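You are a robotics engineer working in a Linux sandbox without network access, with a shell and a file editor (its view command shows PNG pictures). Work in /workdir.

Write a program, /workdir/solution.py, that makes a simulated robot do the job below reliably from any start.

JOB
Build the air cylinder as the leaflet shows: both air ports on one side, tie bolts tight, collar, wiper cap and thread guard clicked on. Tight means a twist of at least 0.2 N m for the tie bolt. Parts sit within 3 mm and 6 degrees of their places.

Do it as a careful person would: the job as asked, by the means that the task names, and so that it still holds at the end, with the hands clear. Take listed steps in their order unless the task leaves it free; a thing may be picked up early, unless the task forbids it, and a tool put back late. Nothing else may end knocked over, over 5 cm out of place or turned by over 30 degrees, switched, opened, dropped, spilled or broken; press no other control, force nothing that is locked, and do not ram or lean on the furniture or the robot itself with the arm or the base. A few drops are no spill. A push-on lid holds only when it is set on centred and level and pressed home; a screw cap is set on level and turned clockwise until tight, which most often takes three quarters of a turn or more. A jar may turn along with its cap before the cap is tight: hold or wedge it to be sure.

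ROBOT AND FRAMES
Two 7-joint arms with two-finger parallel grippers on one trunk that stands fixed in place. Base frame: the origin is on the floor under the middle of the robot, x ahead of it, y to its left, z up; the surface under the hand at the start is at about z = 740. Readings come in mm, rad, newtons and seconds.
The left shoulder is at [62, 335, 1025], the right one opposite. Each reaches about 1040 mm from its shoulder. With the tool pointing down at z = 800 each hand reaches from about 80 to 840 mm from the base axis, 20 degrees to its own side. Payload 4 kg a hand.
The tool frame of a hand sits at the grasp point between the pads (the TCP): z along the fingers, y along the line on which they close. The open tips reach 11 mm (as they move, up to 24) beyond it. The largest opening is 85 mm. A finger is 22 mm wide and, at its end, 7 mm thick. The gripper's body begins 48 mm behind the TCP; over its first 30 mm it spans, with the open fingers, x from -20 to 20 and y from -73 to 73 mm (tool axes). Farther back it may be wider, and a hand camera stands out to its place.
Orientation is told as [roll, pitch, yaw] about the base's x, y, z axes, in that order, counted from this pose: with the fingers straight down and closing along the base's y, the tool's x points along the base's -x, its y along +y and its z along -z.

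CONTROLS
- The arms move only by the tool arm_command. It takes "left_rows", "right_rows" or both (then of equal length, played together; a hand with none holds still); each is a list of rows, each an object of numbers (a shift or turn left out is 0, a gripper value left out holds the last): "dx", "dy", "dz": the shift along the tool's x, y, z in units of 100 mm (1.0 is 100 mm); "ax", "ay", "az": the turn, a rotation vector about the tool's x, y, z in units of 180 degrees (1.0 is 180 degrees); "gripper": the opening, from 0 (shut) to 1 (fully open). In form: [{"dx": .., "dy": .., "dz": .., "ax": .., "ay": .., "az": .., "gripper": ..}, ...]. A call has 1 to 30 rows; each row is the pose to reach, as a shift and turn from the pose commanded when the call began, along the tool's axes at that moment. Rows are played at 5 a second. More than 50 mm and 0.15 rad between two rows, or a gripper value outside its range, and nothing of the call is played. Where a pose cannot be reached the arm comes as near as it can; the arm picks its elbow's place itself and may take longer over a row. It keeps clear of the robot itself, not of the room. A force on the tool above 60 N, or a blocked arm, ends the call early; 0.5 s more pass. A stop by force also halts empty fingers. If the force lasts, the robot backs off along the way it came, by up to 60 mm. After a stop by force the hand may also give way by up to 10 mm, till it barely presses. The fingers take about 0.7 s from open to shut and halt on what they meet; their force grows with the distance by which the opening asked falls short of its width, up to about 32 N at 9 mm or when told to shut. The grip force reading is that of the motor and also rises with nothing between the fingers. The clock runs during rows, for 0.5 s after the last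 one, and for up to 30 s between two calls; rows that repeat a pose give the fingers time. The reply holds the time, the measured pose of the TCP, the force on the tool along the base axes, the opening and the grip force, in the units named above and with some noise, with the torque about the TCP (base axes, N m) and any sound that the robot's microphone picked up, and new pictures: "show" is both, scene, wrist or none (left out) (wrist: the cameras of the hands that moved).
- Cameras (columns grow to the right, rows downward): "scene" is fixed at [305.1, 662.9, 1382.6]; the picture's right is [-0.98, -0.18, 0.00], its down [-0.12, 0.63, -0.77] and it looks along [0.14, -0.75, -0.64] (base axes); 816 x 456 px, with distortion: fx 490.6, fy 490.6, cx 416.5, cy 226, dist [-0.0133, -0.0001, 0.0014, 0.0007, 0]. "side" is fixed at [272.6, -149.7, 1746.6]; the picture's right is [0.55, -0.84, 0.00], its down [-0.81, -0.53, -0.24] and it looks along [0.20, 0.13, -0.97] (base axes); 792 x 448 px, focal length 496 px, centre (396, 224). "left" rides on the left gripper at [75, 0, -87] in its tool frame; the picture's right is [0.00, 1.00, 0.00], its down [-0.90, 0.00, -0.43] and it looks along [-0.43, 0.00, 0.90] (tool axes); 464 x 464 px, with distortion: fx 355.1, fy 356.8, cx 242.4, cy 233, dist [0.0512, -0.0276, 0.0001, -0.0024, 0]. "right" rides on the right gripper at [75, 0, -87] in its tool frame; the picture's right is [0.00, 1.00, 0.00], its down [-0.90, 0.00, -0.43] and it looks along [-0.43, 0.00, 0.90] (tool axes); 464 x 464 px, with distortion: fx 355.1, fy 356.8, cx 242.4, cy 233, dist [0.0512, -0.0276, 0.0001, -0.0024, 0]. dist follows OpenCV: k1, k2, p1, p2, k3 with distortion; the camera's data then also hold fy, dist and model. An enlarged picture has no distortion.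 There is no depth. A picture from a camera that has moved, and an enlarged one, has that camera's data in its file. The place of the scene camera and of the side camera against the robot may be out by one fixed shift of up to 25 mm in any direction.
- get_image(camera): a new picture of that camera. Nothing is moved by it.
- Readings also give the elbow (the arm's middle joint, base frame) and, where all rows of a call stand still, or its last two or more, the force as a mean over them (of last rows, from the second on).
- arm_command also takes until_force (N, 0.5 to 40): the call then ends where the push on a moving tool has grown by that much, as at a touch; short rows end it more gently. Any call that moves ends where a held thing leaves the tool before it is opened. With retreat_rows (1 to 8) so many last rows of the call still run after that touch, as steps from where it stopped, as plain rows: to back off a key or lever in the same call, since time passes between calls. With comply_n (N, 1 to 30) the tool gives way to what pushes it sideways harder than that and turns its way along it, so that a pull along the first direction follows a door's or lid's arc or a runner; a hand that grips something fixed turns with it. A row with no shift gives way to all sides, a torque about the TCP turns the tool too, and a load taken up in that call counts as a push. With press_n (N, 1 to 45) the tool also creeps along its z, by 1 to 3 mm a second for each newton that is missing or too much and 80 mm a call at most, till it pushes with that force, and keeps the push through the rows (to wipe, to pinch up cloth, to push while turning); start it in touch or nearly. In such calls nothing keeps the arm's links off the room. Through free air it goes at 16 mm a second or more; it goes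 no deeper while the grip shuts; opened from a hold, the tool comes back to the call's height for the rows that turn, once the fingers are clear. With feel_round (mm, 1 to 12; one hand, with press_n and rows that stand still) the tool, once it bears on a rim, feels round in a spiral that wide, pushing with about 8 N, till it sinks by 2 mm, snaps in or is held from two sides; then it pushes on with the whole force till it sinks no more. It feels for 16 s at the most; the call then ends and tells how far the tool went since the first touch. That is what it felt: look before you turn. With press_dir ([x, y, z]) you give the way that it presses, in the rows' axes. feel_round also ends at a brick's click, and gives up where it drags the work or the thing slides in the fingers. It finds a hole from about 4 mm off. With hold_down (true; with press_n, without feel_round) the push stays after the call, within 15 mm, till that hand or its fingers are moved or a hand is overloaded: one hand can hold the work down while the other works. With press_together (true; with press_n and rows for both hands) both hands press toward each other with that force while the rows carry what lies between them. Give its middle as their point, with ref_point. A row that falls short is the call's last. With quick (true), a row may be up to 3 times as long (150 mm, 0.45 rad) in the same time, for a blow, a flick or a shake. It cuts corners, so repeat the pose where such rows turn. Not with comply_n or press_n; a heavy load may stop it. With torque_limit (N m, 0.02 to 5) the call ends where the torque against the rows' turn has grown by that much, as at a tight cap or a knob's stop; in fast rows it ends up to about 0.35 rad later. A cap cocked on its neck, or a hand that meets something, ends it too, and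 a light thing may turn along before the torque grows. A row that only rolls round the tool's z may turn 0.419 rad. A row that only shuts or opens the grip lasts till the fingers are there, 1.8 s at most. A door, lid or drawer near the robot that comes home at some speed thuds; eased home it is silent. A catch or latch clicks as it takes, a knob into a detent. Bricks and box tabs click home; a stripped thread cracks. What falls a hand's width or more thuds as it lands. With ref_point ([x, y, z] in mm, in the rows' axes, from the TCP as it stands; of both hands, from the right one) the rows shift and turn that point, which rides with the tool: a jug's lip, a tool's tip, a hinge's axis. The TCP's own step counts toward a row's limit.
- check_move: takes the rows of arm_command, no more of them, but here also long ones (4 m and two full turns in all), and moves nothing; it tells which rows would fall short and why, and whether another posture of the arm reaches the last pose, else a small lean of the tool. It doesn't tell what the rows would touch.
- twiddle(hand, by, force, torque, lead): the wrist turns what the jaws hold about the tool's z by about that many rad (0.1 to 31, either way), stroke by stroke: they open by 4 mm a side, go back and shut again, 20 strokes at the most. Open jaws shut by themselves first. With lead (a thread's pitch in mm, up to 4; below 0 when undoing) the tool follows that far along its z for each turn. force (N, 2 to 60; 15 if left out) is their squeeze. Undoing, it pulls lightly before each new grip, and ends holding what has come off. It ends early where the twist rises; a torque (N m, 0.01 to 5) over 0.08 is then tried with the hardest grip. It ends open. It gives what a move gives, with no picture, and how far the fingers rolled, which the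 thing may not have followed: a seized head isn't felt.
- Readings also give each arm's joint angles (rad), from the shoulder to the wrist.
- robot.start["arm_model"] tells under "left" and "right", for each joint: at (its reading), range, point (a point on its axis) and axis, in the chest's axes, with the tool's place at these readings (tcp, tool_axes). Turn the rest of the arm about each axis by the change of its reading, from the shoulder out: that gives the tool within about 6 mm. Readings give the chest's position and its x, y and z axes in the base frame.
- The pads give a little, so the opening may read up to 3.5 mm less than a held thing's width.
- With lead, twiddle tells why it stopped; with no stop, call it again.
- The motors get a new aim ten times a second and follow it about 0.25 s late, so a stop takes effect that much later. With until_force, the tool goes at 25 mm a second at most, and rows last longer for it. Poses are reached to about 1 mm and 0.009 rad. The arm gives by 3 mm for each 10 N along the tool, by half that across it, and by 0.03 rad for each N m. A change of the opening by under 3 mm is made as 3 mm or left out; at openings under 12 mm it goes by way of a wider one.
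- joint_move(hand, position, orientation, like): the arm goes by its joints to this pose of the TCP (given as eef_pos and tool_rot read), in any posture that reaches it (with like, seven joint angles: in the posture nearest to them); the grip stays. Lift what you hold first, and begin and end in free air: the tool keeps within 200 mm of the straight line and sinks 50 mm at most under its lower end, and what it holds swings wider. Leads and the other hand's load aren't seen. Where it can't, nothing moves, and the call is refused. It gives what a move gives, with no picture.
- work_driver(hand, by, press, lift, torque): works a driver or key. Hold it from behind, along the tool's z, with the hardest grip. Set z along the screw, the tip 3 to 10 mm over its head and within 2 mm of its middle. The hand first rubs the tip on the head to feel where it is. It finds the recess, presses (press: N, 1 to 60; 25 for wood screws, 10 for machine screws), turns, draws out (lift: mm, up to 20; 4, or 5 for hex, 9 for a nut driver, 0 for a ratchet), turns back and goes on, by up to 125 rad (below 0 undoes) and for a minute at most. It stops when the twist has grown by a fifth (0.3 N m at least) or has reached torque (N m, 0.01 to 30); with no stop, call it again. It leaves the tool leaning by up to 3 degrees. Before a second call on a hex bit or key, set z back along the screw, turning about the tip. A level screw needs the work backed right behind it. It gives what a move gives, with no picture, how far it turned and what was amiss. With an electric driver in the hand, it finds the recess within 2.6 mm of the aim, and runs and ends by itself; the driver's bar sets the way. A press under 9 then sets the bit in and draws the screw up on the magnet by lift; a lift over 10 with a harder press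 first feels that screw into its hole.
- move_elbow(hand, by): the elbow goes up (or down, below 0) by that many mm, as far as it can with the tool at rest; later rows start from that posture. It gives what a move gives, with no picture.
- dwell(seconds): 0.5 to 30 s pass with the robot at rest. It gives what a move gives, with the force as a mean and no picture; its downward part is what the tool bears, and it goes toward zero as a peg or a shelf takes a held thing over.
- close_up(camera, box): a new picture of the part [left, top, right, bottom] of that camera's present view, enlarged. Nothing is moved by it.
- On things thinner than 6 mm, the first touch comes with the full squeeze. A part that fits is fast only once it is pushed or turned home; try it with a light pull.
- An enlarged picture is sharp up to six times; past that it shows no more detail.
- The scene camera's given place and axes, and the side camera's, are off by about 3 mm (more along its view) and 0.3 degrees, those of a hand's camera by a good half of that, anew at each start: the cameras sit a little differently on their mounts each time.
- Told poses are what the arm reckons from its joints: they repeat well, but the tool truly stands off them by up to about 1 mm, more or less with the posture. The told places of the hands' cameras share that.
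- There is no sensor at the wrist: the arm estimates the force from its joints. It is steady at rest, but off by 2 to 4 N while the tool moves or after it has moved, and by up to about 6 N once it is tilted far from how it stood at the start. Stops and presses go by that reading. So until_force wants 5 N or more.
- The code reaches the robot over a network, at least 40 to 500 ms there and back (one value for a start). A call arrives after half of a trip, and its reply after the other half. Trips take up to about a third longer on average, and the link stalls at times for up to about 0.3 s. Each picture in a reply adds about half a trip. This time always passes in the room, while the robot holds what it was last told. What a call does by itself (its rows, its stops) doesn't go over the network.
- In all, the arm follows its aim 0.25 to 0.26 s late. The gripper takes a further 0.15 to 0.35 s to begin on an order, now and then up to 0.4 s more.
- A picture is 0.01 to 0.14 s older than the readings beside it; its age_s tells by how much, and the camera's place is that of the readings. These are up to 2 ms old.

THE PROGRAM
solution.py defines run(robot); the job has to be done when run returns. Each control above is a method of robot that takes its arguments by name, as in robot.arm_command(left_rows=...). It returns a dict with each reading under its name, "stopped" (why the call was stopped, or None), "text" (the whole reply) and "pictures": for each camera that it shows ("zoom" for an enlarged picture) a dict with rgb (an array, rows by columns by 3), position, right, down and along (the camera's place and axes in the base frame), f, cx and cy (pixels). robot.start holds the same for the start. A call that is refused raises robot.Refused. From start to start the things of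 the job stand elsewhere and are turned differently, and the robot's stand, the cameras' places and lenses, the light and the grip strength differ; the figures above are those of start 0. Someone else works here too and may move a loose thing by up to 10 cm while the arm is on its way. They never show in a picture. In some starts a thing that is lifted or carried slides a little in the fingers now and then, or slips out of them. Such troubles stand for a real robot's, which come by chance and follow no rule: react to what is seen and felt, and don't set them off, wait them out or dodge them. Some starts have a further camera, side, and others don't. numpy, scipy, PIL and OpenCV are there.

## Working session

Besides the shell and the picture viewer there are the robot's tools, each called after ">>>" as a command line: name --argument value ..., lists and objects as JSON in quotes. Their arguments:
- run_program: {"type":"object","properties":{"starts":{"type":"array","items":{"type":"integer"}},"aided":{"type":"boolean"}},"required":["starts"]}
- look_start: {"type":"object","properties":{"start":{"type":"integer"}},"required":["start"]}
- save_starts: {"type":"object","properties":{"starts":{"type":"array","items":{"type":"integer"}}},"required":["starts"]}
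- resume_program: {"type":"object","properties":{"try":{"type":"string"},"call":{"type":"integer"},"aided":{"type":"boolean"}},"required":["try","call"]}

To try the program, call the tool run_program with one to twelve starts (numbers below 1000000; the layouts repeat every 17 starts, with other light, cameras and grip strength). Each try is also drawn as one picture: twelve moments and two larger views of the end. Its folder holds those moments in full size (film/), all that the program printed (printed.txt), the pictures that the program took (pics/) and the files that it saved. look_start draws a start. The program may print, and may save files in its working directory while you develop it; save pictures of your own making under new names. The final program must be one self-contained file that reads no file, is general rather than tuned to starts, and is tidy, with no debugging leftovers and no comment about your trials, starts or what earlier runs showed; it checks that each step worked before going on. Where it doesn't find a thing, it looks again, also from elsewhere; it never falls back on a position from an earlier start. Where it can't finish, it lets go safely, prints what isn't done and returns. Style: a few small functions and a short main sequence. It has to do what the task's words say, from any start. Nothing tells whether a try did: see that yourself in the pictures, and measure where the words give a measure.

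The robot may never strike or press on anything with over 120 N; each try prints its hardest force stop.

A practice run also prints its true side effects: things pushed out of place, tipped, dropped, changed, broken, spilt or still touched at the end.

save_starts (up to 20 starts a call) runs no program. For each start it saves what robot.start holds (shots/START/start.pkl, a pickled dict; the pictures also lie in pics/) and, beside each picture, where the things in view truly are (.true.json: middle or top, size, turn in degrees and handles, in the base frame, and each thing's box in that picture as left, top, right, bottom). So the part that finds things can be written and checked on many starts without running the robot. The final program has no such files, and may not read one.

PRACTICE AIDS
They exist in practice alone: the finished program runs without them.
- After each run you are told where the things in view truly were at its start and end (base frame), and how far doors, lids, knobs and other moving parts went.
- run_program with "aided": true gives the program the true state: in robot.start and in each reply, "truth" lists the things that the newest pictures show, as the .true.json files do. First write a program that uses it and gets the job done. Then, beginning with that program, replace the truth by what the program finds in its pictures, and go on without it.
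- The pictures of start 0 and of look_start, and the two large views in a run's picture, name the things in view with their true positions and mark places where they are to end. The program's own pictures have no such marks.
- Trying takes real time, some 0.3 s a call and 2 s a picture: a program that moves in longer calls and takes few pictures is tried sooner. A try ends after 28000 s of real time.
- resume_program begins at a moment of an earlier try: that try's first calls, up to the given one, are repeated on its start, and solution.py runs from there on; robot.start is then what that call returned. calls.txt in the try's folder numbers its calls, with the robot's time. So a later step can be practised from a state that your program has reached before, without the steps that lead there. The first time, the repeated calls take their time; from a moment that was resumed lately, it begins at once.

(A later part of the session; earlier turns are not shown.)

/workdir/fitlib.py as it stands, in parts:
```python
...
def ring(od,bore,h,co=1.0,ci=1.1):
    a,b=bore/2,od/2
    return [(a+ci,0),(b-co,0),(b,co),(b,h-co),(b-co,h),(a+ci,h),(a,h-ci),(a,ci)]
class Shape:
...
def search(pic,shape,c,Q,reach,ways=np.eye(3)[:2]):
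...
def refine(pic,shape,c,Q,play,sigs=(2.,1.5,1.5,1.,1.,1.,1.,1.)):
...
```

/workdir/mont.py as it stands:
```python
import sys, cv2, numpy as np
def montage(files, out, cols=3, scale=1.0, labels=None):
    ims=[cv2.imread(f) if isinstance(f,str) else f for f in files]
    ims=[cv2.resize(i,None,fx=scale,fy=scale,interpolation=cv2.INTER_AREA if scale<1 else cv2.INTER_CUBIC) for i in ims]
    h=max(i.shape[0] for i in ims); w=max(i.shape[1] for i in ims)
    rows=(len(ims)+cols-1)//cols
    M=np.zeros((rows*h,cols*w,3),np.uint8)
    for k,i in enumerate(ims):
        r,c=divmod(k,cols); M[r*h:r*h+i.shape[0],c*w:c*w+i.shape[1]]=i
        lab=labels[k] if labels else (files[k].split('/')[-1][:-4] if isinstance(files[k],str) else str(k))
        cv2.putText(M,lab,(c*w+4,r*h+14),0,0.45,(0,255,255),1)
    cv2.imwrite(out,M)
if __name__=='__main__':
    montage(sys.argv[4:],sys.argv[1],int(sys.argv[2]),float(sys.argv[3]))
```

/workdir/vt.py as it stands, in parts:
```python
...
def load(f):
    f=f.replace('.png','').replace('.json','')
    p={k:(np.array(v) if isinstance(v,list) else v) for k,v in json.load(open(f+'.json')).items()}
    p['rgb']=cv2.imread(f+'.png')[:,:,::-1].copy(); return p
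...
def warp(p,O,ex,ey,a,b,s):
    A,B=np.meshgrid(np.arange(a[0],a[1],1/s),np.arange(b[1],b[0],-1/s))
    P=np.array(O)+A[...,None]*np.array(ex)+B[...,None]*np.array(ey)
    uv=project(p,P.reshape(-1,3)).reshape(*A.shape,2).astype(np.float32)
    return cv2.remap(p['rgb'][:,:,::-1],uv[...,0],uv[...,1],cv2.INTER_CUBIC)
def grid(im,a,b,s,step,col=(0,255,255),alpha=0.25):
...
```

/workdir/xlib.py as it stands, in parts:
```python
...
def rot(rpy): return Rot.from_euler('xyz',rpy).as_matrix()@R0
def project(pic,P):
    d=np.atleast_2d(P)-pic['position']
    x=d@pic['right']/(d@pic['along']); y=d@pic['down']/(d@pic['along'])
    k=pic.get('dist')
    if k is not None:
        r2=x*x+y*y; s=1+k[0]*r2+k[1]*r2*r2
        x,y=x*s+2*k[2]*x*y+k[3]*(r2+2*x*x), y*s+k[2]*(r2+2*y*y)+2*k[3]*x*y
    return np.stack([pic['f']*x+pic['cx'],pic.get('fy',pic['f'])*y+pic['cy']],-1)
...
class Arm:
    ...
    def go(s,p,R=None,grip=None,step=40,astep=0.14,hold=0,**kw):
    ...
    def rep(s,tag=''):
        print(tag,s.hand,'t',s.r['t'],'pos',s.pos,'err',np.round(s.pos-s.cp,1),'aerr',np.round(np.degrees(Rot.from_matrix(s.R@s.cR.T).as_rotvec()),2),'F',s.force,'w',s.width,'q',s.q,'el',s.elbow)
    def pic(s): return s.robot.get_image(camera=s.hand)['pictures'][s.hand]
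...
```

View /workdir/m1.png

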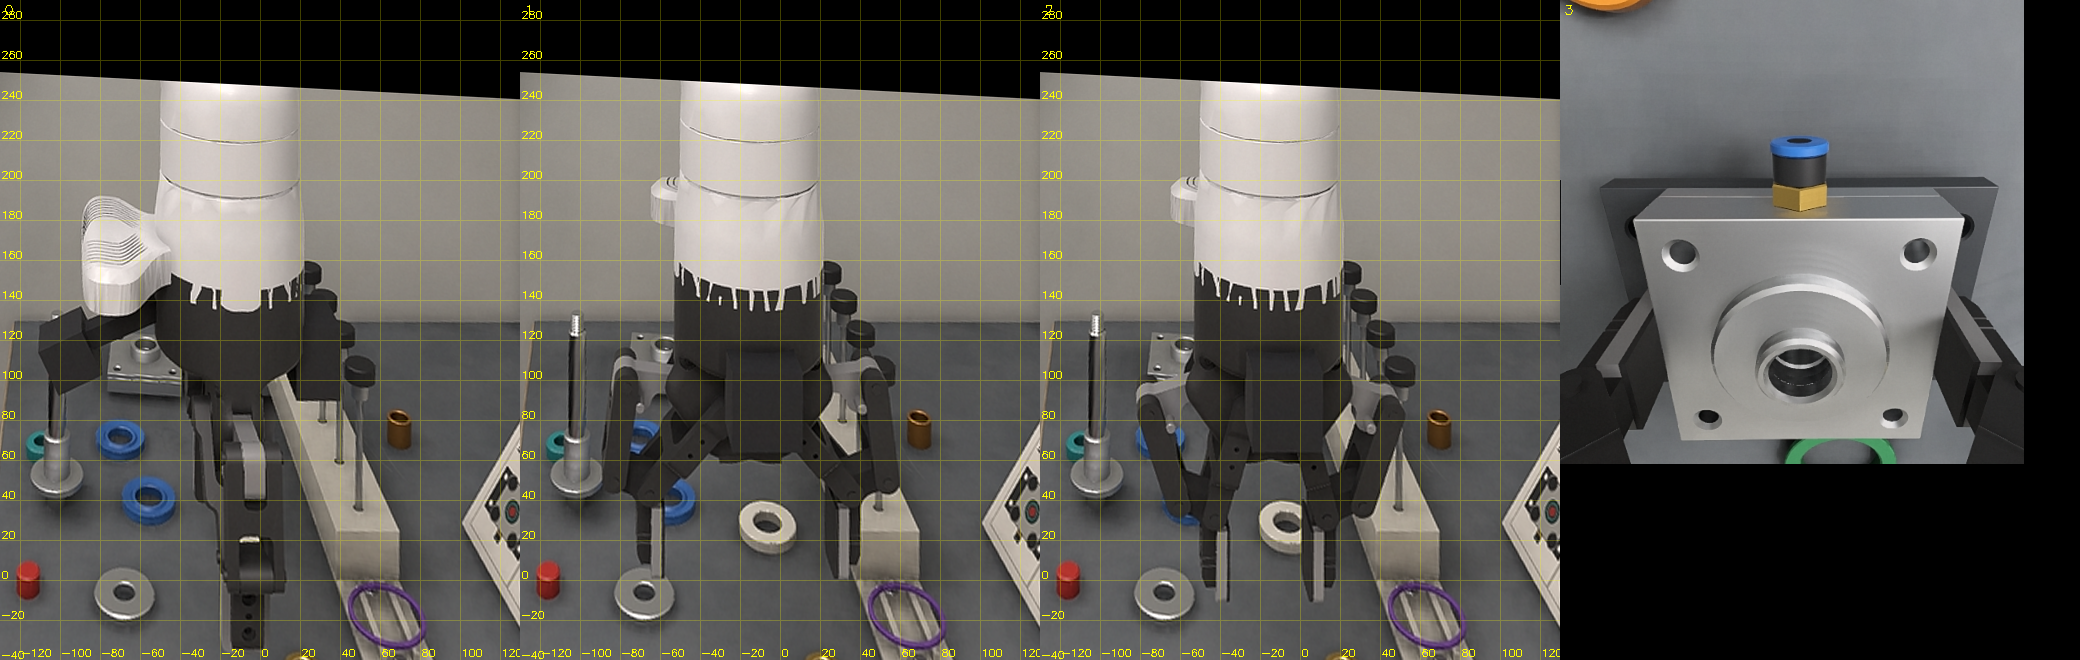

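```bash
cd /workdir
cat xlib.py > solution.py; cat >> solution.py <<'E'
def run(robot):
    L,Rr=Arm(robot,'left'),Arm(robot,'right')
    L.go([400,300,1150],rot([0,0,0.3]),hold=1)
    Rr.go([420,-150,1050],rot([0,0,0.5]),hold=1); Rr.rep()
    Rr.go([420,0,980],rot([1.5708,0,0]),grip=50,hold=2); Rr.rep()
    L.go([470,40,1190],rot([0,0,0.2]),hold=1); L.rep(); L.pic()
    print(Rr.pos.tolist(),Rr.R.tolist())
    L.go([400,300,1150],rot([0,0,0.3]),hold=1)
    sd=robot.start['pictures']['side']
    u,v=project(sd,Rr.pos+[0,-110,0])[0]
    robot.close_up(camera='side',box=[int(u-130),int(v-130),int(u+130),int(v+130)])
    Rr.go([420,0,980],Rr.cR@Rot.from_euler('z',-1.5708).as_matrix(),hold=2); Rr.rep()
    print(Rr.pos.tolist(),Rr.R.tolist())
    robot.close_up(camera='side',box=[int(u-130),int(v-130),int(u+130),int(v+130)])
E
```

```text
(no output)
```

>>> run_program --starts '[0]'

```text
start 0: the program ran to its end; ended at 16 s after 9 calls; force stops 0; side effects: none; picture: runs/007_start0/film.png
truly, at the start (base frame, mm): cylinder base middle [439.0, 129.0, 762.0], turned -89.0 degrees; barrel seal middle [565.0, -40.0, 755.0], turned -90.0 degrees; bumper ring middle [342.0, 76.0, 744.0], turned -72.0 degrees; piston rod middle [309.0, -172.0, 828.0], turned -171.0 degrees; piston seal middle [372.0, -254.0, 744.0], turned -135.0 degrees; guide ring middle [477.0, -140.0, 745.0], turned -15.0 degrees; magnet ring middle [317.0, 264.0, 744.0], turned 68.0 degrees; piston seal middle [393.0, -172.0, 744.0], turned 82.0 degrees; piston disc middle [365.0, -69.0, 744.0], turned -164.0 degrees; cylinder barrel middle [508.0, 306.0, 788.0], turned 102.0 degrees; stepped seal middle [560.0, 150.0, 745.0], turned 162.0 degrees; cylinder head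 middle [414.0, -362.0, 759.0], turned 96.0 degrees; guide bush middle [652.0, -257.0, 753.0], turned 63.0 degrees; tie bolt middle [566.0, -111.0, 826.0], turned -90.0 degrees; tie bolt middle [566.0, -167.0, 826.0], turned -90.0 degrees; tie bolt middle [566.0, -223.0, 826.0], turned -90.0 degrees
truly, at the end (base frame, mm): cylinder base middle [439.0, 129.0, 762.0], turned -89.0 degrees; barrel seal middle [565.0, -40.0, 755.0], turned -90.0 degrees; bumper ring middle [342.0, 76.0, 744.0], turned -72.0 degrees; piston rod middle [309.0, -172.0, 828.0], turned -171.0 degrees; piston seal middle [372.0, -254.0, 744.0], turned -135.0 degrees; guide ring middle [477.0, -140.0, 745.0], turned -15.0 degrees; magnet ring middle [317.0, 264.0, 744.0], turned 68.0 degrees; piston seal middle [393.0, -172.0, 744.0], turned 82.0 degrees; piston disc middle [365.0, -69.0, 744.0], turned -164.0 degrees; cylinder barrel middle [508.0, 306.0, 788.0], turned 102.0 degrees; stepped seal middle [560.0, 150.0, 745.0], turned 162.0 degrees; cylinder head middle [414.0, -362.0, 759.0], turned 96.0 degrees; guide bush middle [652.0, -257.0, 753.0], turned 63.0 degrees; tie bolt middle [566.0, -111.0, 826.0], turned -90.0 degrees; tie bolt middle [566.0, -167.0, 826.0], turned -90.0 degrees; tie bolt middle [566.0, -223.0, 826.0], turned -90.0 degrees
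 right t 4.5 pos [ 419.3 -150.  1050. ] err [-0.7  0.   0. ] aerr [ 0.    0.   -0.06] F [ 1.1 -1.1 -0.5] w 85.1 q [ 1.229  0.326  1.052  1.606 -0.288  1.377 -2.787] el [ 115.1 -200.8 1422. ]
 right t 7.9 pos [ 4.201e+02 -5.000e-01  9.801e+02] err [ 0.1 -0.5  0.1] aerr [ 0.18  0.11 -0.  ] F [0.6 0.5 0.1] w 50.4 q [ 0.297  0.908  0.337  2.155 -1.688  1.826 -1.707] el [ 380.  -238.  1282.1]
 left t 10.1 pos [ 469.4   39.5 1189.5] err [-0.6 -0.5 -0.5] aerr [0.13 0.2  0.23] F [ 0.5 -0.1 -1. ] w 85.1 q [ 0.459  0.546 -0.405  0.688  0.22   1.941  2.208] el [ 257.1  239.1 1386.3]
[420.1, -0.5, 980.1] [[-0.9999980000006665, 0.0019999884031605486, 6.407331178332962e-06], [0.0, -0.003203667724944459, 0.9999948682433866], [0.0019999986666669333, 0.9999928682543167, 0.0032036613176111284]]
 right t 16.0 pos [420.2   0.  979.7] err [ 0.2  0.  -0.3] aerr [ 0.01 -0.    0.07] F [0.  0.4 0.3] w 50.4 q [ 0.236  0.892  0.248  2.15  -1.669  1.751 -0.131] el [ 380.9 -258.9 1288.2]
[420.2, 0.0, 979.7] [[2.696762819576204e-05, -0.9999992752185924, -0.0012036756361227252], [0.0002018799666460569, -0.0012036701678123096, 0.9999992552110257], [-0.999999979258613, -2.7210606107830326e-05, 0.0002018473601975712]]
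```

```bash
cd /workdir; python3 - <<'E'
from vt import *
fs=sorted(glob.glob('runs/007_start0/pics/*_zoom.png'))
ims=[]
p=load(sorted(glob.glob('runs/007_start0/pics/*_left.png'))[-1]); print(p['position'])
ims.append(grid(warp(p,[420.1,-.5,980],[-1,0,0],[0,1,0],(-110,110),(-240,40),2.8),(-110,110),(-240,40),2.8,20))
for f in fs:
    p=load(f)
    ims.append(grid(warp(p,[420-12,-2,980],[-1,0,0],[0,1,0],(-110,110),(-240,40),2.8),(-110,110),(-240,40),2.8,20))
ims=[(255*(i/255.)**0.6).astype(np.uint8) for i in ims]
montage(ims,'m1.png',3,1)
E
```

```text
[ 396.6   24.  1276.7]
```

View /workdir/m1.png

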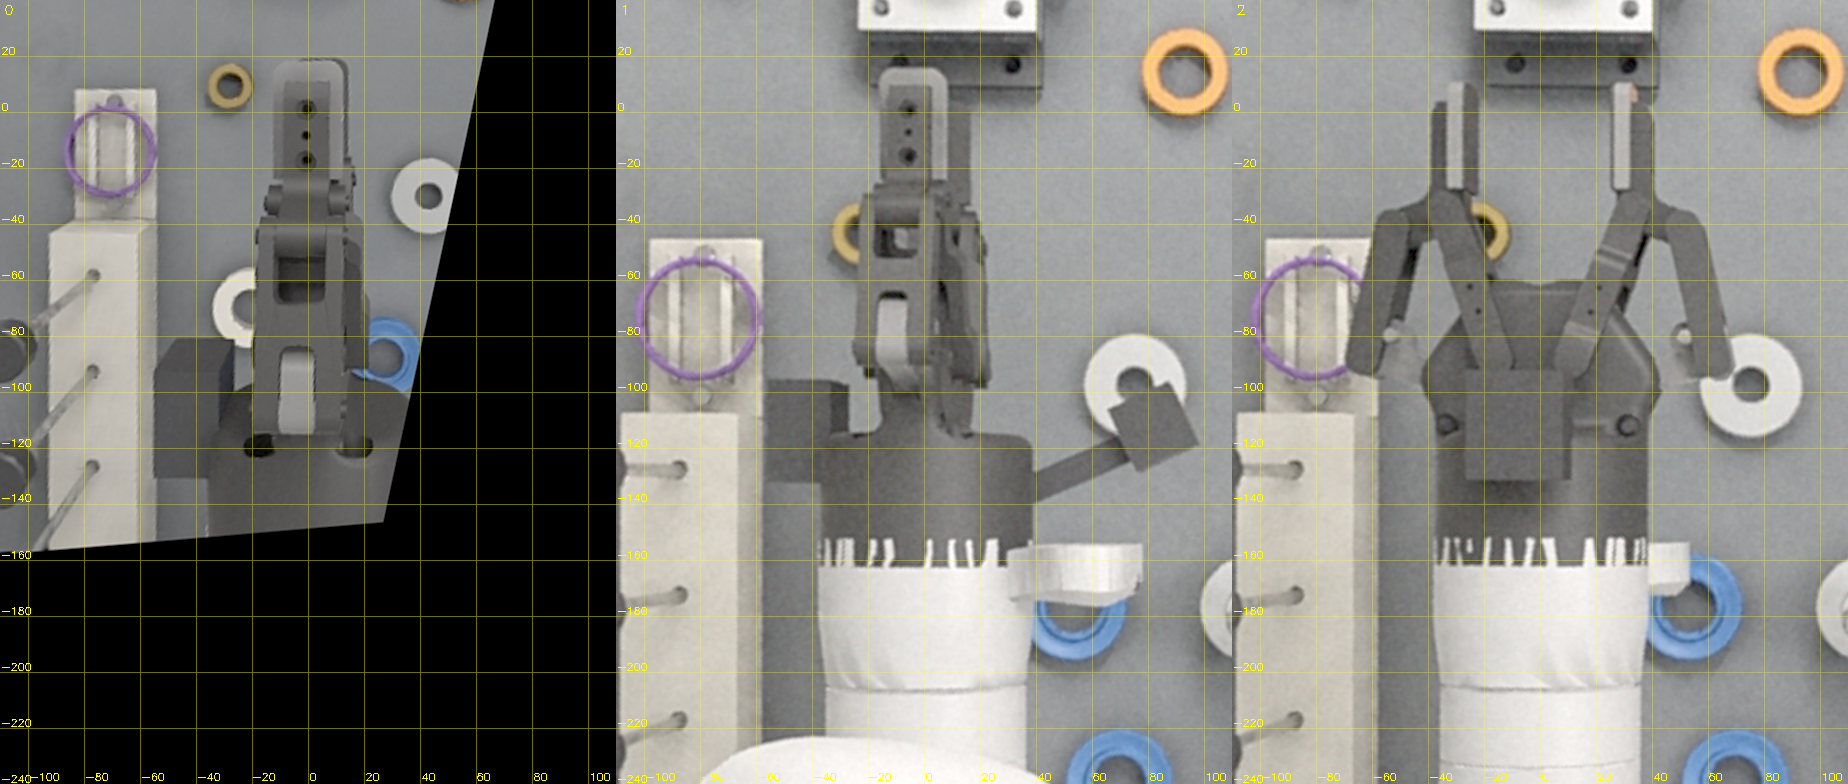

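```bash
cd /workdir
cat > core.py <<'E'
import cv2
import numpy as np
from scipy.optimize import least_squares
from scipy.spatial.transform import Rotation as Rot
np.set_printoptions(precision=2,suppress=True,linewidth=200)
UP=np.array([0,0,1.]); DOWN=np.diag([-1.,1,-1]); TABLE=740.
CAM=np.array([75.,0,-87]); ALONG=np.array([-0.431,0,0.9024])
def rz(a): return Rot.from_euler('z',a).as_matrix()
def ry(a): return Rot.from_euler('y',a).as_matrix()
def tool(yaw,lean=0.): return rz(yaw)@ry(-lean)@DOWN
def tip(w): return np.sqrt(57.15**2-(w/2-5.5)**2)-32.25
def wrap(a): return (a+np.pi)%(2*np.pi)-np.pi
def project(pic,P):
    d=np.atleast_2d(P)-pic['position']
    x=d@pic['right']/(d@pic['along']); y=d@pic['down']/(d@pic['along'])
    k=pic.get('dist')
    if k is not None:
        r2=x*x+y*y; s=1+k[0]*r2+k[1]*r2*r2
        x,y=x*s+2*k[2]*x*y+k[3]*(r2+2*x*x), y*s+k[2]*(r2+2*y*y)+2*k[3]*x*y
    return np.stack([pic['f']*x+pic['cx'],pic.get('fy',pic['f'])*y+pic['cy']],-1)
E
sed -n '/^def ring/,/^def draw/p' fitlib.py | head -n -1 >> core.py; sed -n '/^def slide/,/^def rz/p' fitlib.py | head -n -1 >> core.py
cat >> core.py <<'E'
SH=dict(
 base=Shape([(0,34),(24.6,34),(24.6,38.8),(23.4,40),(12,40),(12,44),(11,45),(9.7,45),(8.5,43.8),(8.5,21),(0,21)],plate=34-1e-6,hole=30,cs=4.7,half=39.75),
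 head=Shape([(17,28),(17,37.5),(16.5,38),(12.8,38),(11.8,37),(11.8,28)],plate=28-1e-6,hole=30,cs=4.7,half=39.75),
 purple=Shape(ring(57,50,4,0.9,1.1)), bumper=Shape(ring(40,25,8,1,1)), white=Shape(ring(48.8,25,10,0.9,1)), magnet=Shape(ring(47,25,8,1,1)),
 blue=Shape([(13.5,0),(24,0),(24.4,0.8),(23,4.5),(24.4,8.2),(24,9),(16.8,7),(15,9),(13.5,9),(12.5,8),(12.5,1)]),
 disc=Shape(ring(48.3,16.8,8,1.1,1)), collar=Shape(ring(28,16.7,12,0.8,1)), barrel=Shape(ring(57,50,96,0.2,1.4)),
 green=Shape([(20.5,0),(23,0),(24.5,1.5),(24.5,6),(28.5,6),(28.5,8.5),(28,9),(21.5,9),(20.5,8)]),
 bush=Shape(ring(23,16.8,26,0.5,0.5)), cap=Shape(ring(33,16.6,14,1.5,0.3)), guard=Shape([(0,0),(9.5,0),(9.5,16.5),(8,18),(0,18)]),
 rod=Shape([(0,0),(7,0),(8,1),(8,24),(24,24),(24,28.5),(23.5,29),(12,29),(12,64),(10.5,65.5),(8,65.5),(8,159.5),(5.8,161),(5.8,175),(4.8,176),(0,176)]),
 bolt=Shape([(0,0),(2,0),(3,1),(3,135),(7,135),(7,147),(12.3,147),(12.3,159.5),(11,161),(0,161)]))
def fix(p,e):
    A=np.array([p['right'],p['down'],p['along']]).T
    B=A@Rot.from_rotvec(e[3:6]/100).as_matrix()
    return {**p,'position':p['position']+A@e[:3],'right':B[:,0],'down':B[:,1],'along':B[:,2]}
class Arm:
    def __init__(s,robot,hand):
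        s.robot,s.hand=robot,hand; s.side=1 if hand=='left' else -1
        s.S=np.array([60,330.*s.side,1025]); s.sign=np.array([-s.side,1,s.side,1,s.side,1,s.side]); s.cal=np.zeros(6)
        s.take(robot.start); s.sync(); s.off=Rot.from_euler('ZYZ',(s.q*s.sign)[:3]).inv()
        a=s.q*s.sign; s.off=(rz(a[0])@ry(a[1])@rz(a[2])@ry(a[3])@rz(a[4])@ry(a[5])@rz(a[6])).T@s.R
    def take(s,r):
        s.r=r; h=s.hand
        s.pos=np.array(r[h+'_eef_pos']); s.R=Rot.from_euler('xyz',r[h+'_tool_rot']).as_matrix()@DOWN; s.force=np.array(r[h+'_force']); s.width=r[h+'_width']; s.q=np.array(r[h+'_joint angles']); s.elbow=np.array(r[h+'_elbow'])
        return r
    def sync(s): s.cp,s.cR=s.pos.copy(),s.R.copy()
    def ik(s,p,R):
        d=p-309.5*R[:,2]-s.S; D=np.linalg.norm(d); c=(D*D-420.8**2-314.3**2)/(2*420.8*314.3)
        q4=np.arccos(np.clip(c,-1,1)); q1=np.arctan2(d[1],d[0]); q2=np.arctan2(np.hypot(*d[:2]),d[2])-np.arctan2(314.3*np.sin(q4),420.8+314.3*np.cos(q4))
        w=Rot.from_matrix((rz(q1)@ry(q2+q4)).T@R@s.off.T).as_euler('ZYZ')
        return np.array([q1,q2,0,q4,*w])*s.sign
    def ok(s,p,R):
        q=s.ik(p,R); return 0.3<q[3]<2.4 and abs(q[4])<2.8 and 0.25<q[5]<1.95 and abs(q[6])<2.85
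    def row(s,p,R,grip=None):
        d=s.cR.T@(np.array(p)-s.cp)/100; a=Rot.from_matrix(s.cR.T@R).as_rotvec()/np.pi
        row=dict(zip(('dx','dy','dz','ax','ay','az'),map(float,[*d,*a])))
        if grip is not None: row['gripper']=float(np.clip(grip/85,0,1))
        return row
    def go(s,p=None,R=None,grip=None,step=40,astep=0.14,hold=0,**kw):
        p=s.cp if p is None else np.array(p,float); R=s.cR if R is None else R
        p0,Ra=s.cp.copy(),s.cR.copy(); w=Rot.from_matrix(R@Ra.T).as_rotvec()
        n=max(1,int(np.ceil(max(np.linalg.norm(p-p0)/step,np.linalg.norm(w)/astep))))
        P=[(p0+(p-p0)*k/n,Rot.from_rotvec(w*k/n).as_matrix()@Ra) for k in range(1,n+1)]; P+=[P[-1]]*hold
        for i in range(0,len(P),30):
            C=P[i:i+30]
            r=s.take(s.robot.arm_command(**{s.hand+'_rows':[s.row(a,b,grip) for a,b in C]},**kw))
            s.cp,s.cR=C[-1]
            for l in r['text'].split('\n'):
                if not l.startswith(('left_','right_','t:','chest')): print('   >',l[:230])
            if r['stopped'] or 'press_n' in kw or 'comply_n' in kw: s.sync(); break
        return r
    def jm(s,p,R):
        p=np.array(p,float)
        r=s.take(s.robot.joint_move(hand=s.hand,position=p.tolist(),orientation=Rot.from_matrix(R@DOWN).as_euler('xyz').tolist(),like=s.ik(p,R).tolist()))
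        s.cp,s.cR=p,R
        if r['stopped']: print('JM',r['stopped']); s.sync()
    def rep(s,tag=''):
        print(tag,s.hand[0],'t',s.r['t'],s.pos,'err',s.pos-s.cp,'ae',np.degrees(Rot.from_matrix(s.R@s.cR.T).as_rotvec()),'F',s.force,'w',s.width)
    def zoom(s,P,size):
        d=s.R.T@(P-s.pos)-CAM; z=d@ALONG; u=242+355*d[1]/z; v=233+355*(d@[-0.9024,0,-0.431])/z
        h=min(231,max(39,size/2*355/z)); u=np.clip(u,h,463-h); v=np.clip(v,h,463-h)
        return fix(s.robot.close_up(camera=s.hand,box=[int(u-h),int(v-h),int(u-h)+int(2*h),int(v-h)+int(2*h)])['pictures']['zoom'],s.cal)
    def fit(s,name,c,Q=np.eye(3),reach=5,play=(2,2,0.3,0,0,0),tag=''):
        S=SH[name]; pic=s.zoom(c+Q[:,2]*S.height/2,1.15*np.hypot(2*(55 if S.plate else S.radius),S.height*(0 if S.plate else 0.7))+2*reach)
        c1,sc=search(pic,S,c,Q,reach); c2,Q2,q=refine(pic,S,c1,Q,play)
        print('  fit',tag,name,c2,'moved',c2-c,'rot',np.degrees(Rot.from_matrix(Q2).as_rotvec()),round(sc,2),round(q,2))
        return c2,Q2,pic
def calibrate(A,name,c,Q,yaws):
    obs=[]
    for yaw,D in yaws:
        R=tool(yaw); p=c+[0,0,34]-R@(CAM+D*ALONG); A.jm(p,R); A.go(hold=1); A.rep('cal'); print(A.q,A.ik(p,R))
        c2,Q2,pic=A.fit(name,c,Q,7,(2,2,2,0.003,0.003,0.05)); obs.append((pic,c2+34*Q2[:,2]))
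    def res(x):
        out=[]
        for p,X in obs:
            q=fix(p,x[:6]); M=np.array([p['right'],p['down'],p['along']]); B=np.array([q['right'],q['down'],q['along']])
            out.append(q['position']+B.T@M@(X-p['position'])-x[6:9])
        return np.array(out)
    f=least_squares(lambda x:np.r_[res(x).ravel()/0.2,x[:3]/1.5,x[3:6]/0.25,(x[8]-774)/0.5],[0,0,0,0,0,0,*obs[0][1]])
    print('CAL',f.x,res(f.x).std()); A.cal=f.x[:6]; return f.x[6:9]-[0,0,34],Q2
E
cat > exp1.py <<'E'
def pick(A,name,c,yaw,lean=0,gz=None,w0=None,squeeze=0,hover=930):
    S=SH[name]; c=np.array(c,float); w=2*S.radius if w0 is None else w0; R=tool(yaw,lean)
    gz=1.0 if gz is None else gz   # height of the lowest finger corner above the foot
    def tcp(c): return c+[0,0,gz]-R@[11 if lean else 0,0,tip(w-1)]
    p=tcp(c); A.jm([*p[:2],max(hover,p[2]+60)],R); A.go(p+[0,0,max(50,S.height-gz+25)],grip=min(85,w+16),hold=2)
    c,_,_=A.fit(name,c,reach=8,tag='pick'); p=tcp(c)
    A.go(p+[0,0,15],step=15); A.go(p,step=5,until_force=6); A.rep('at')
    A.go(grip=squeeze,hold=1); A.rep('gripped'); print('  gf',A.r[A.hand+'_grip_force'])
    h=A.R.T@(c-A.pos); hQ=A.R.T
    A.go(p+[0,0,20],step=8); A.go([*p[:2],hover],hold=2); A.rep('lifted')
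    return h,hQ
def inhand(A,name,h,hQ):
    c,Q,_=A.fit(name,A.pos+A.R@h,A.R@hQ,3,(1.5,1.5,1.5,0.05,0.05,0),tag='hand'); return A.R.T@(c-A.pos),A.R.T@Q
def place(A,name,h,hQ,goal,top,yaw,lean=0,w=None,hover=930,force=6,stop=0):
    R=tool(yaw,lean); goal=np.array(goal,float)
    p=goal-R@h; up=top-goal[2]
    A.jm([*p[:2],max(hover,p[2]+up+20)],R); A.go(p+[0,0,up+12],hold=1)
    h,hQ=inhand(A,name,h,hQ); p=goal-R@h
    A.go(p+[0,0,up+4],hold=1); A.rep('over')
    A.go(p+[0,0,stop-1.5],step=4,until_force=force); A.rep('down'); print('  foot',A.pos+A.R@h,'goal',goal)
    return h
def let_go(A,w,hover):
    A.go(grip=w,hold=2); A.rep('open'); A.go([*A.cp[:2],hover],hold=1)
def run(robot):
    L,Rr=Arm(robot,'left'),Arm(robot,'right')
    B,Q=calibrate(L,'base',np.array([447,129,740.]),rz(0.012),((0,200),(1.4,260),(2.8,200),(4.2,260)))
    h,hQ=pick(L,'bumper',[342,76,740],0.3); h=place(L,'bumper',h,hQ,B+[0,0,40],785,0.3); let_go(L,52,930); L.fit('bumper',B+[0,0,40],play=(2,2,2,.03,.03,0))
    h,hQ=pick(L,'purple',[565,-40,753],0.1,gz=-4,squeeze=52); h=place(L,'purple',h,hQ,B+[0,0,34],790,0.3); let_go(L,70,930); L.fit('purple',B+[0,0,34],play=(2,2,2,.03,.03,0))
    L.jm([350,400,1100],tool(1.0))
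    B2,Q=calibrate(Rr,'base',np.array([447,129,740.]),rz(0.012),((1.3,200),(2.4,260),(3.5,200),(5.0,220)))
    h,hQ=pick(Rr,'rod',[309,-172,740],1.2,gz=176-45,w0=16,hover=1010); h=place(Rr,'rod',h,hQ,B2+[0,0,24],788,1.4,hover=1010); let_go(Rr,40,1010)
    Rr.fit('rod',B2+[0,0,24],play=(2,2,2,.03,.03,0))
    h,hQ=pick(Rr,'blue',[372,-254,740],1.2,hover=1010); h=place(Rr,'blue',h,hQ,B2+[0,0,53],940,1.4,hover=1010,stop=895-793); let_go(Rr,65,1010)
    Rr.fit('blue',B2+[0,0,53],play=(2,2,2,.03,.03,0))
    Rr.jm([300,-300,1100],tool(1.5))
    print('CALS',L.cal.tolist(),Rr.cal.tolist(),B.tolist(),B2.tolist())
    robot.close_up(camera='scene',box=[330,190,480,340])
E
cat core.py exp1.py > solution.py
```

```text
(no output)
```

>>> run_program --starts '[0]'

```text
start 0: the program ran to its end; ended at 158 s after 91 calls; force stops 3, the hardest at 73 N; side effects: none; picture: runs/008_start0/film.png
truly, at the start (base frame, mm): cylinder base middle [439.0, 129.0, 762.0], turned -89.0 degrees; barrel seal middle [565.0, -40.0, 755.0], turned -90.0 degrees; bumper ring middle [342.0, 76.0, 744.0], turned -72.0 degrees; piston rod middle [309.0, -172.0, 828.0], turned -171.0 degrees; piston seal middle [372.0, -254.0, 744.0], turned -135.0 degrees; guide ring middle [477.0, -140.0, 745.0], turned -15.0 degrees; magnet ring middle [317.0, 264.0, 744.0], turned 68.0 degrees; piston seal middle [393.0, -172.0, 744.0], turned 82.0 degrees; piston disc middle [365.0, -69.0, 744.0], turned -164.0 degrees; cylinder barrel middle [508.0, 306.0, 788.0], turned 102.0 degrees; stepped seal middle [560.0, 150.0, 745.0], turned 162.0 degrees; cylinder head middle [414.0, -362.0, 759.0], turned 96.0 degrees; guide bush middle [652.0, -257.0, 753.0], turned 63.0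 degrees; tie bolt middle [566.0, -111.0, 826.0], turned -90.0 degrees; tie bolt middle [566.0, -167.0, 826.0], turned -90.0 degrees; tie bolt middle [566.0, -223.0, 826.0], turned -90.0 degrees
truly, at the end (base frame, mm): cylinder base middle [439.0, 129.0, 762.0], turned -89.0 degrees; barrel seal middle [565.0, -40.0, 755.0], turned -90.0 degrees; bumper ring middle [448.0, 129.0, 784.0], turned -71.0 degrees; piston rod middle [448.0, 129.0, 852.0], turned -160.0 degrees; piston seal middle [447.0, 129.0, 798.0], turned -120.0 degrees; guide ring middle [477.0, -140.0, 745.0], turned -15.0 degrees; magnet ring middle [317.0, 264.0, 744.0], turned 68.0 degrees; piston seal middle [393.0, -172.0, 744.0], turned 82.0 degrees; piston disc middle [365.0, -69.0, 744.0], turned -164.0 degrees; cylinder barrel middle [508.0, 306.0, 788.0], turned 102.0 degrees; stepped seal middle [560.0, 150.0, 745.0], turned 162.0 degrees; cylinder head middle [414.0, -362.0, 759.0], turned 96.0 degrees; guide bush middle [652.0, -257.0, 753.0], turned 63.0 degrees; tie bolt middle [565.0, -112.0, 826.0], turned -100.0 degrees; tie bolt middle [566.0, -167.0, 826.0], turned -90.0 degrees; tie bolt middle [566.0, -223.0, 826.0], turned -90.0 degrees
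 [ 371.59 -253.39  739.68] moved [-0.41  0.61 -0.32] rot [-0.  0. -0.] 0.34 0.64
   > right joints allow a turn about the tool's z of: [2.094, -6.283]
   > stops so far: 3, the hardest at 73 N
   > right joints allow a turn about the tool's z of: [2.094, -6.283]
   > stops so far: 3, the hardest at 73 N
at r t 136.8 [ 371.4 -253.2  762.4] err [-0.19  0.19 -0.13] ae [ 0.17 -0.19  0.17] F [ 0.5  1.4 -0.1] w 65.2
   > right joints allow a turn about the tool's z of: [2.094, -6.283]
   > stops so far: 3, the hardest at 73 N
gripped r t 138.8 [ 371.6 -253.1  762.6] err [0.01 0.29 0.07] ae [ 0.17 -0.19  0.17] F [ 0.4  1.4 -0.1] w 48.8
  gf 31.3
   > right joints allow a turn about the tool's z of: [2.094, -6.283]
   > stops so far: 3, the hardest at 73 N
   > right joints allow a turn about the tool's z of: [0.873, -5.236]
   > stops so far: 3, the hardest at 73 N
lifted r t 142.2 [ 371.5 -253.4 1010.3] err [-0.09 -0.01  0.3 ] ae [ 0.17 -0.19  0.17] F [-0.8  0.6 -1.2] w 48.8
   > right joints allow a turn about the tool's z of: [0.524, -6.109]
   > stops so far: 3, the hardest at 73 N
  fit hand blue [447.31 129.06 951.72] moved [-0.06  0.28 -0.06] rot [-0.4   0.04 11.4 ] 0.25 0.57
   > right joints allow a turn about the tool's z of: [0.524, -6.109]
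   > stops so far: 3, the hardest at 73 N
over r t 148.0 [447.5 129.2 966.4] err [-0.13  0.09 -0.58] ae [-0.11  0.02  0.11] F [-1.5 -0.1  0.9] w 48.8
   > right joints allow a turn about the tool's z of: [0.698, -6.283]
   > stops so far: 3, the hardest at 73 N
down r t 151.2 [447.6 129.3 915.6] err [-0.03  0.19 -0.35] ae [-0.11  0.02  0.11] F [-0.4 -0.2  1.5] w 48.8
  foot [447.51 129.16 892.62] goal [447.55 129.02 792.47]
   > right joints allow a turn about the tool's z of: [0.698, -6.283]
   > stops so far: 3, the hardest at 73 N
open r t 152.8 [447.6 129.2 915.9] err [-0.03  0.09 -0.05] ae [-0.11  0.02  0.11] F [-0.2  0.2  1.1] w 64.8
   > right joints allow a turn about the tool's z of: [0.524, -6.109]
   > stops so far: 3, the hardest at 73 N
  fit  blue [446.97 128.62 795.23] moved [-0.58 -0.4   2.76] rot [-0.48  0.12 -0.  ] 0.18 0.38
CALS [0.9020408334916625, 1.3270483883252457, 1.7446324570827396, -0.11589470704237174, 0.09445324486338735, -0.002481669785170601] [0.5823872703217057, 1.0030605931404255, -4.8459335716944025, -0.09237447831932893, 0.05970111847186909, -6.487993153546946e-05] [447.7554453523885, 128.91787654539988, 740.1087926676303] [447.55057966851723, 129.01903891886985, 739.4691504660761]
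```

```bash
cd /workdir; grep -vE "joints allow|stops so far|^\[|^cal " runs/008_start0/printed.txt | cut -c1-210 | head -52; python3 - <<'E'
from vt import *
fs=sorted(glob.glob('runs/008_start0/pics/*_zoom.png'))
k=[5,6,7,8,9,14,15,16,18,19,20]
montage([fs[i] for i in k if i<len(fs)],'m1.png',4,0.8)
E
```

```text
  fit  base [445.59 127.85 741.29] moved [-1.41 -1.15  1.29] rot [-0.09  0.1   0.68] 0.34 0.79
  fit  base [448.52 126.4  740.86] moved [ 1.52 -2.6   0.86] rot [-0.07 -0.1   0.67] 0.41 0.85
  fit  base [450.21 129.34 740.69] moved [3.21 0.34 0.69] rot [ 0.14 -0.13  0.63] 0.42 0.84
  fit  base [447.79 131.48 741.17] moved [0.79 2.48 1.17] rot [0.09 0.02 0.64] 0.35 0.74
CAL [  0.9    1.33   1.74  -0.12   0.09  -0.   447.76 128.92 774.11] 0.1406334584901608
  fit pick bumper [342.48  75.88 740.11] moved [ 0.48 -0.12  0.11] rot [-0.  0. -0.] 0.3 0.76
at l t 37.5 [342.7  75.5 764.4] err [ 0.22 -0.38  0.13] ae [-0.08 -0.14  0.11] F [1.3 0.3 0.4] w 56.4
gripped l t 39.1 [342.6  75.4 765.1] err [ 0.12 -0.48  0.83] ae [ 0.03 -0.11  0.11] F [0.4 0.4 2.2] w 21.3
  gf 31.7
lifted l t 42.1 [342.6  75.8 930.4] err [ 0.12 -0.08  0.4 ] ae [-0.08 -0.14  0.11] F [ 0.   0.  -0.8] w 21.3
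  fit hand bumper [447.41 128.74 796.98] moved [-0.38 -0.29  0.27] rot [-0.45  0.88  0.  ] 0.06 0.12
over l t 46.2 [448.  128.9 813.8] err [-0.31  0.16  0.08] ae [-0.08 -0.14  0.11] F [ 0.2  0.2 -0.3] w 21.3
   > stopped in row 3 (left hand): the force on the tool changed by as much as was asked; the commanded pose now lies on the row's line, as far along as the tool got
down l t 47.5 [448.5 128.7 810.3] err [0. 0. 0.] ae [0. 0. 0.] F [0.2 0.1 0.7] w 21.3
  foot [448.01 128.84 785.58] goal [447.76 128.92 780.11]
open l t 49.3 [448.5 128.7 810.3] err [0. 0. 0.] ae [0. 0. 0.] F [ 0.6 -0.2  0.2] w 52.1
  fit  bumper [447.83 128.75 780.23] moved [ 0.07 -0.17  0.12] rot [-0.38  0.29 -0.  ] 0.3 0.74
   > stopped in row 5 (left hand): the force on the tool passed its limit at 64 N (the readings are from after the stop); the commanded pose is now the measured one
  fit pick purple [565.02 -39.46 753.37] moved [0.02 0.54 0.37] rot [-0. -0.  0.] 0.3 0.61
   > stopped in row 6 (left hand): the force on the tool passed its limit at 73 N (the readings are from after the stop); the commanded pose is now the measured one
   > stopped in row 3 (left hand): the force on the tool changed by as much as was asked; the commanded pose now lies on the row's line, as far along as the tool got
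at l t 58.5 [583.1 -50.  856.1] err [0. 0. 0.] ae [0. 0. 0.] F [ 0.   0.1 -0.7] w 85.1
gripped l t 60.1 [585.9 -52.4 868.2] err [ 2.8 -2.4 12.1] ae [-0.94 -0.37  0.15] F [ 2.  -1.  11.8] w 54.0
  gf 4.8
   > stopped in row 8 (left hand): the force on the tool passed its limit at 64 N (the readings are from after the stop); the commanded pose is now the measured one
lifted l t 63.7 [566.  -37.1 927.8] err [ 0.98  2.36 -2.2 ] ae [ 0.76 -0.15  0.08] F [ 1.8  0.8 -2.3] w 60.0
  fit hand purple [450.78 127.03 802.28] moved [ 3.02 -1.15  0.34] rot [16.27  8.46 12.49] 0.09 0.12
over l t 67.6 [486.6  94.8 897.6] err [-0.14  0.63  0.32] ae [-0.16 -0.05 -0.11] F [ 1.4  0.7 -1.3] w 60.0
down l t 69.4 [486.3  94.4 875.3] err [-0.44  0.23 -0.59] ae [-0.11 -0.03 -0.11] F [-0.5 -1.4 -0.2] w 60.0
  foot [447.45 129.03 771.93] goal [447.76 128.92 774.11]
open l t 71.0 [486.4  94.5 875.5] err [-0.34  0.33 -0.39] ae [-0.11 -0.03 -0.11] F [-0.6 -1.4 -0.3] w 69.9
  fit  purple [448.26 127.21 773.94] moved [ 0.51 -1.71 -0.16] rot [ 0.53  2.45 -0.  ] 0.14 0.19
  fit  base [448.46 129.64 734.61] moved [ 1.46  0.64 -5.39] rot [-0.12 -0.06  0.55] 0.23 0.73
  fit  base [447.39 130.3  734.25] moved [ 0.39  1.3  -5.75] rot [ 0.01 -0.12  0.56] 0.26 0.76
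  fit  base [446.38 129.46 734.58] moved [-0.62  0.46 -5.42] rot [ 0.08 -0.11  0.57] 0.23 0.74
  fit  base [447.17 127.9  734.87] moved [ 0.17 -1.1  -5.13] rot [0.14 0.1  0.52] 0.2 0.68
CAL [  0.58   1.    -4.85  -0.09   0.06  -0.   447.55 129.02 773.47] 0.13023106507045415
  fit pick rod [ 309.43 -171.67  740.01] moved [0.43 0.33 0.01] rot [-0. -0. -0.] 0.35 0.59
at r t 112.4 [ 309.3 -171.6  895.6] err [-0.13  0.07 -0.28] ae [0.04 0.11 0.17] F [-0.3  1.   1.4] w 31.5
gripped r t 113.8 [ 309.2 -171.7  895.7] err [-0.23 -0.03 -0.18] ae [0.   0.   0.17] F [-0.2  1.1  1.6] w 15.6
  gf 31.4
lifted r t 116.6 [ 309.7 -171.9 1010.1] err [ 0.27 -0.23  0.1 ] ae [0.04 0.11 0.06] F [-1.   1.9 -3.8] w 15.6
  fit hand rod [447.67 128.93 800.63] moved [0.21 0.37 1.02] rot [ 0.31 -0.23 11.06] 0.29 0.6
over r t 122.6 [447.3 128.6 946.6] err [ 0.17  0.02 -0.07] ae [-0.11  0.02 -0.23] F [ 1.2  0.3 -2.9] w 15.6
   > stopped in row 8 (right hand): the force on the tool changed by as much as was asked; the commanded pose now lies on the row's line, as far along as the tool got
down r t 125.3 [447.5 129.  919.9] err [0. 0. 0.] ae [0. 0. 0.] F [-0.2  1.2 -1.9] w 15.6
  foot [447.87 129.13 765.23] goal [447.55 129.02 763.47]
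open r t 127.0 [447.6 129.  919.9] err [0.1 0.  0. ] ae [0. 0. 0.] F [-0.1  1.2  0.1] w 40.1
  fit  rod [448.08 129.04 764.12] moved [0.53 0.02 0.65] rot [ 0.08 -0.18 -0.  ] 0.29 0.6
  fit pick blue [ 371.59 -253.39  739.68] moved [-0.41  0.61 -0.32] rot [-0.  0. -0.] 0.34 0.64
at r t 136.8 [ 371.4 -253.2  762.4] err [-0.19  0.19 -0.13] ae [ 0.17 -0.19  0.17] F [ 0.5  1.4 -0.1] w 65.2
gripped r t 138.8 [ 371.6 -253.1  762.6] err [0.01 0.29 0.07] ae [ 0.17 -0.19  0.17] F [ 0.4  1.4 -0.1] w 48.8
```

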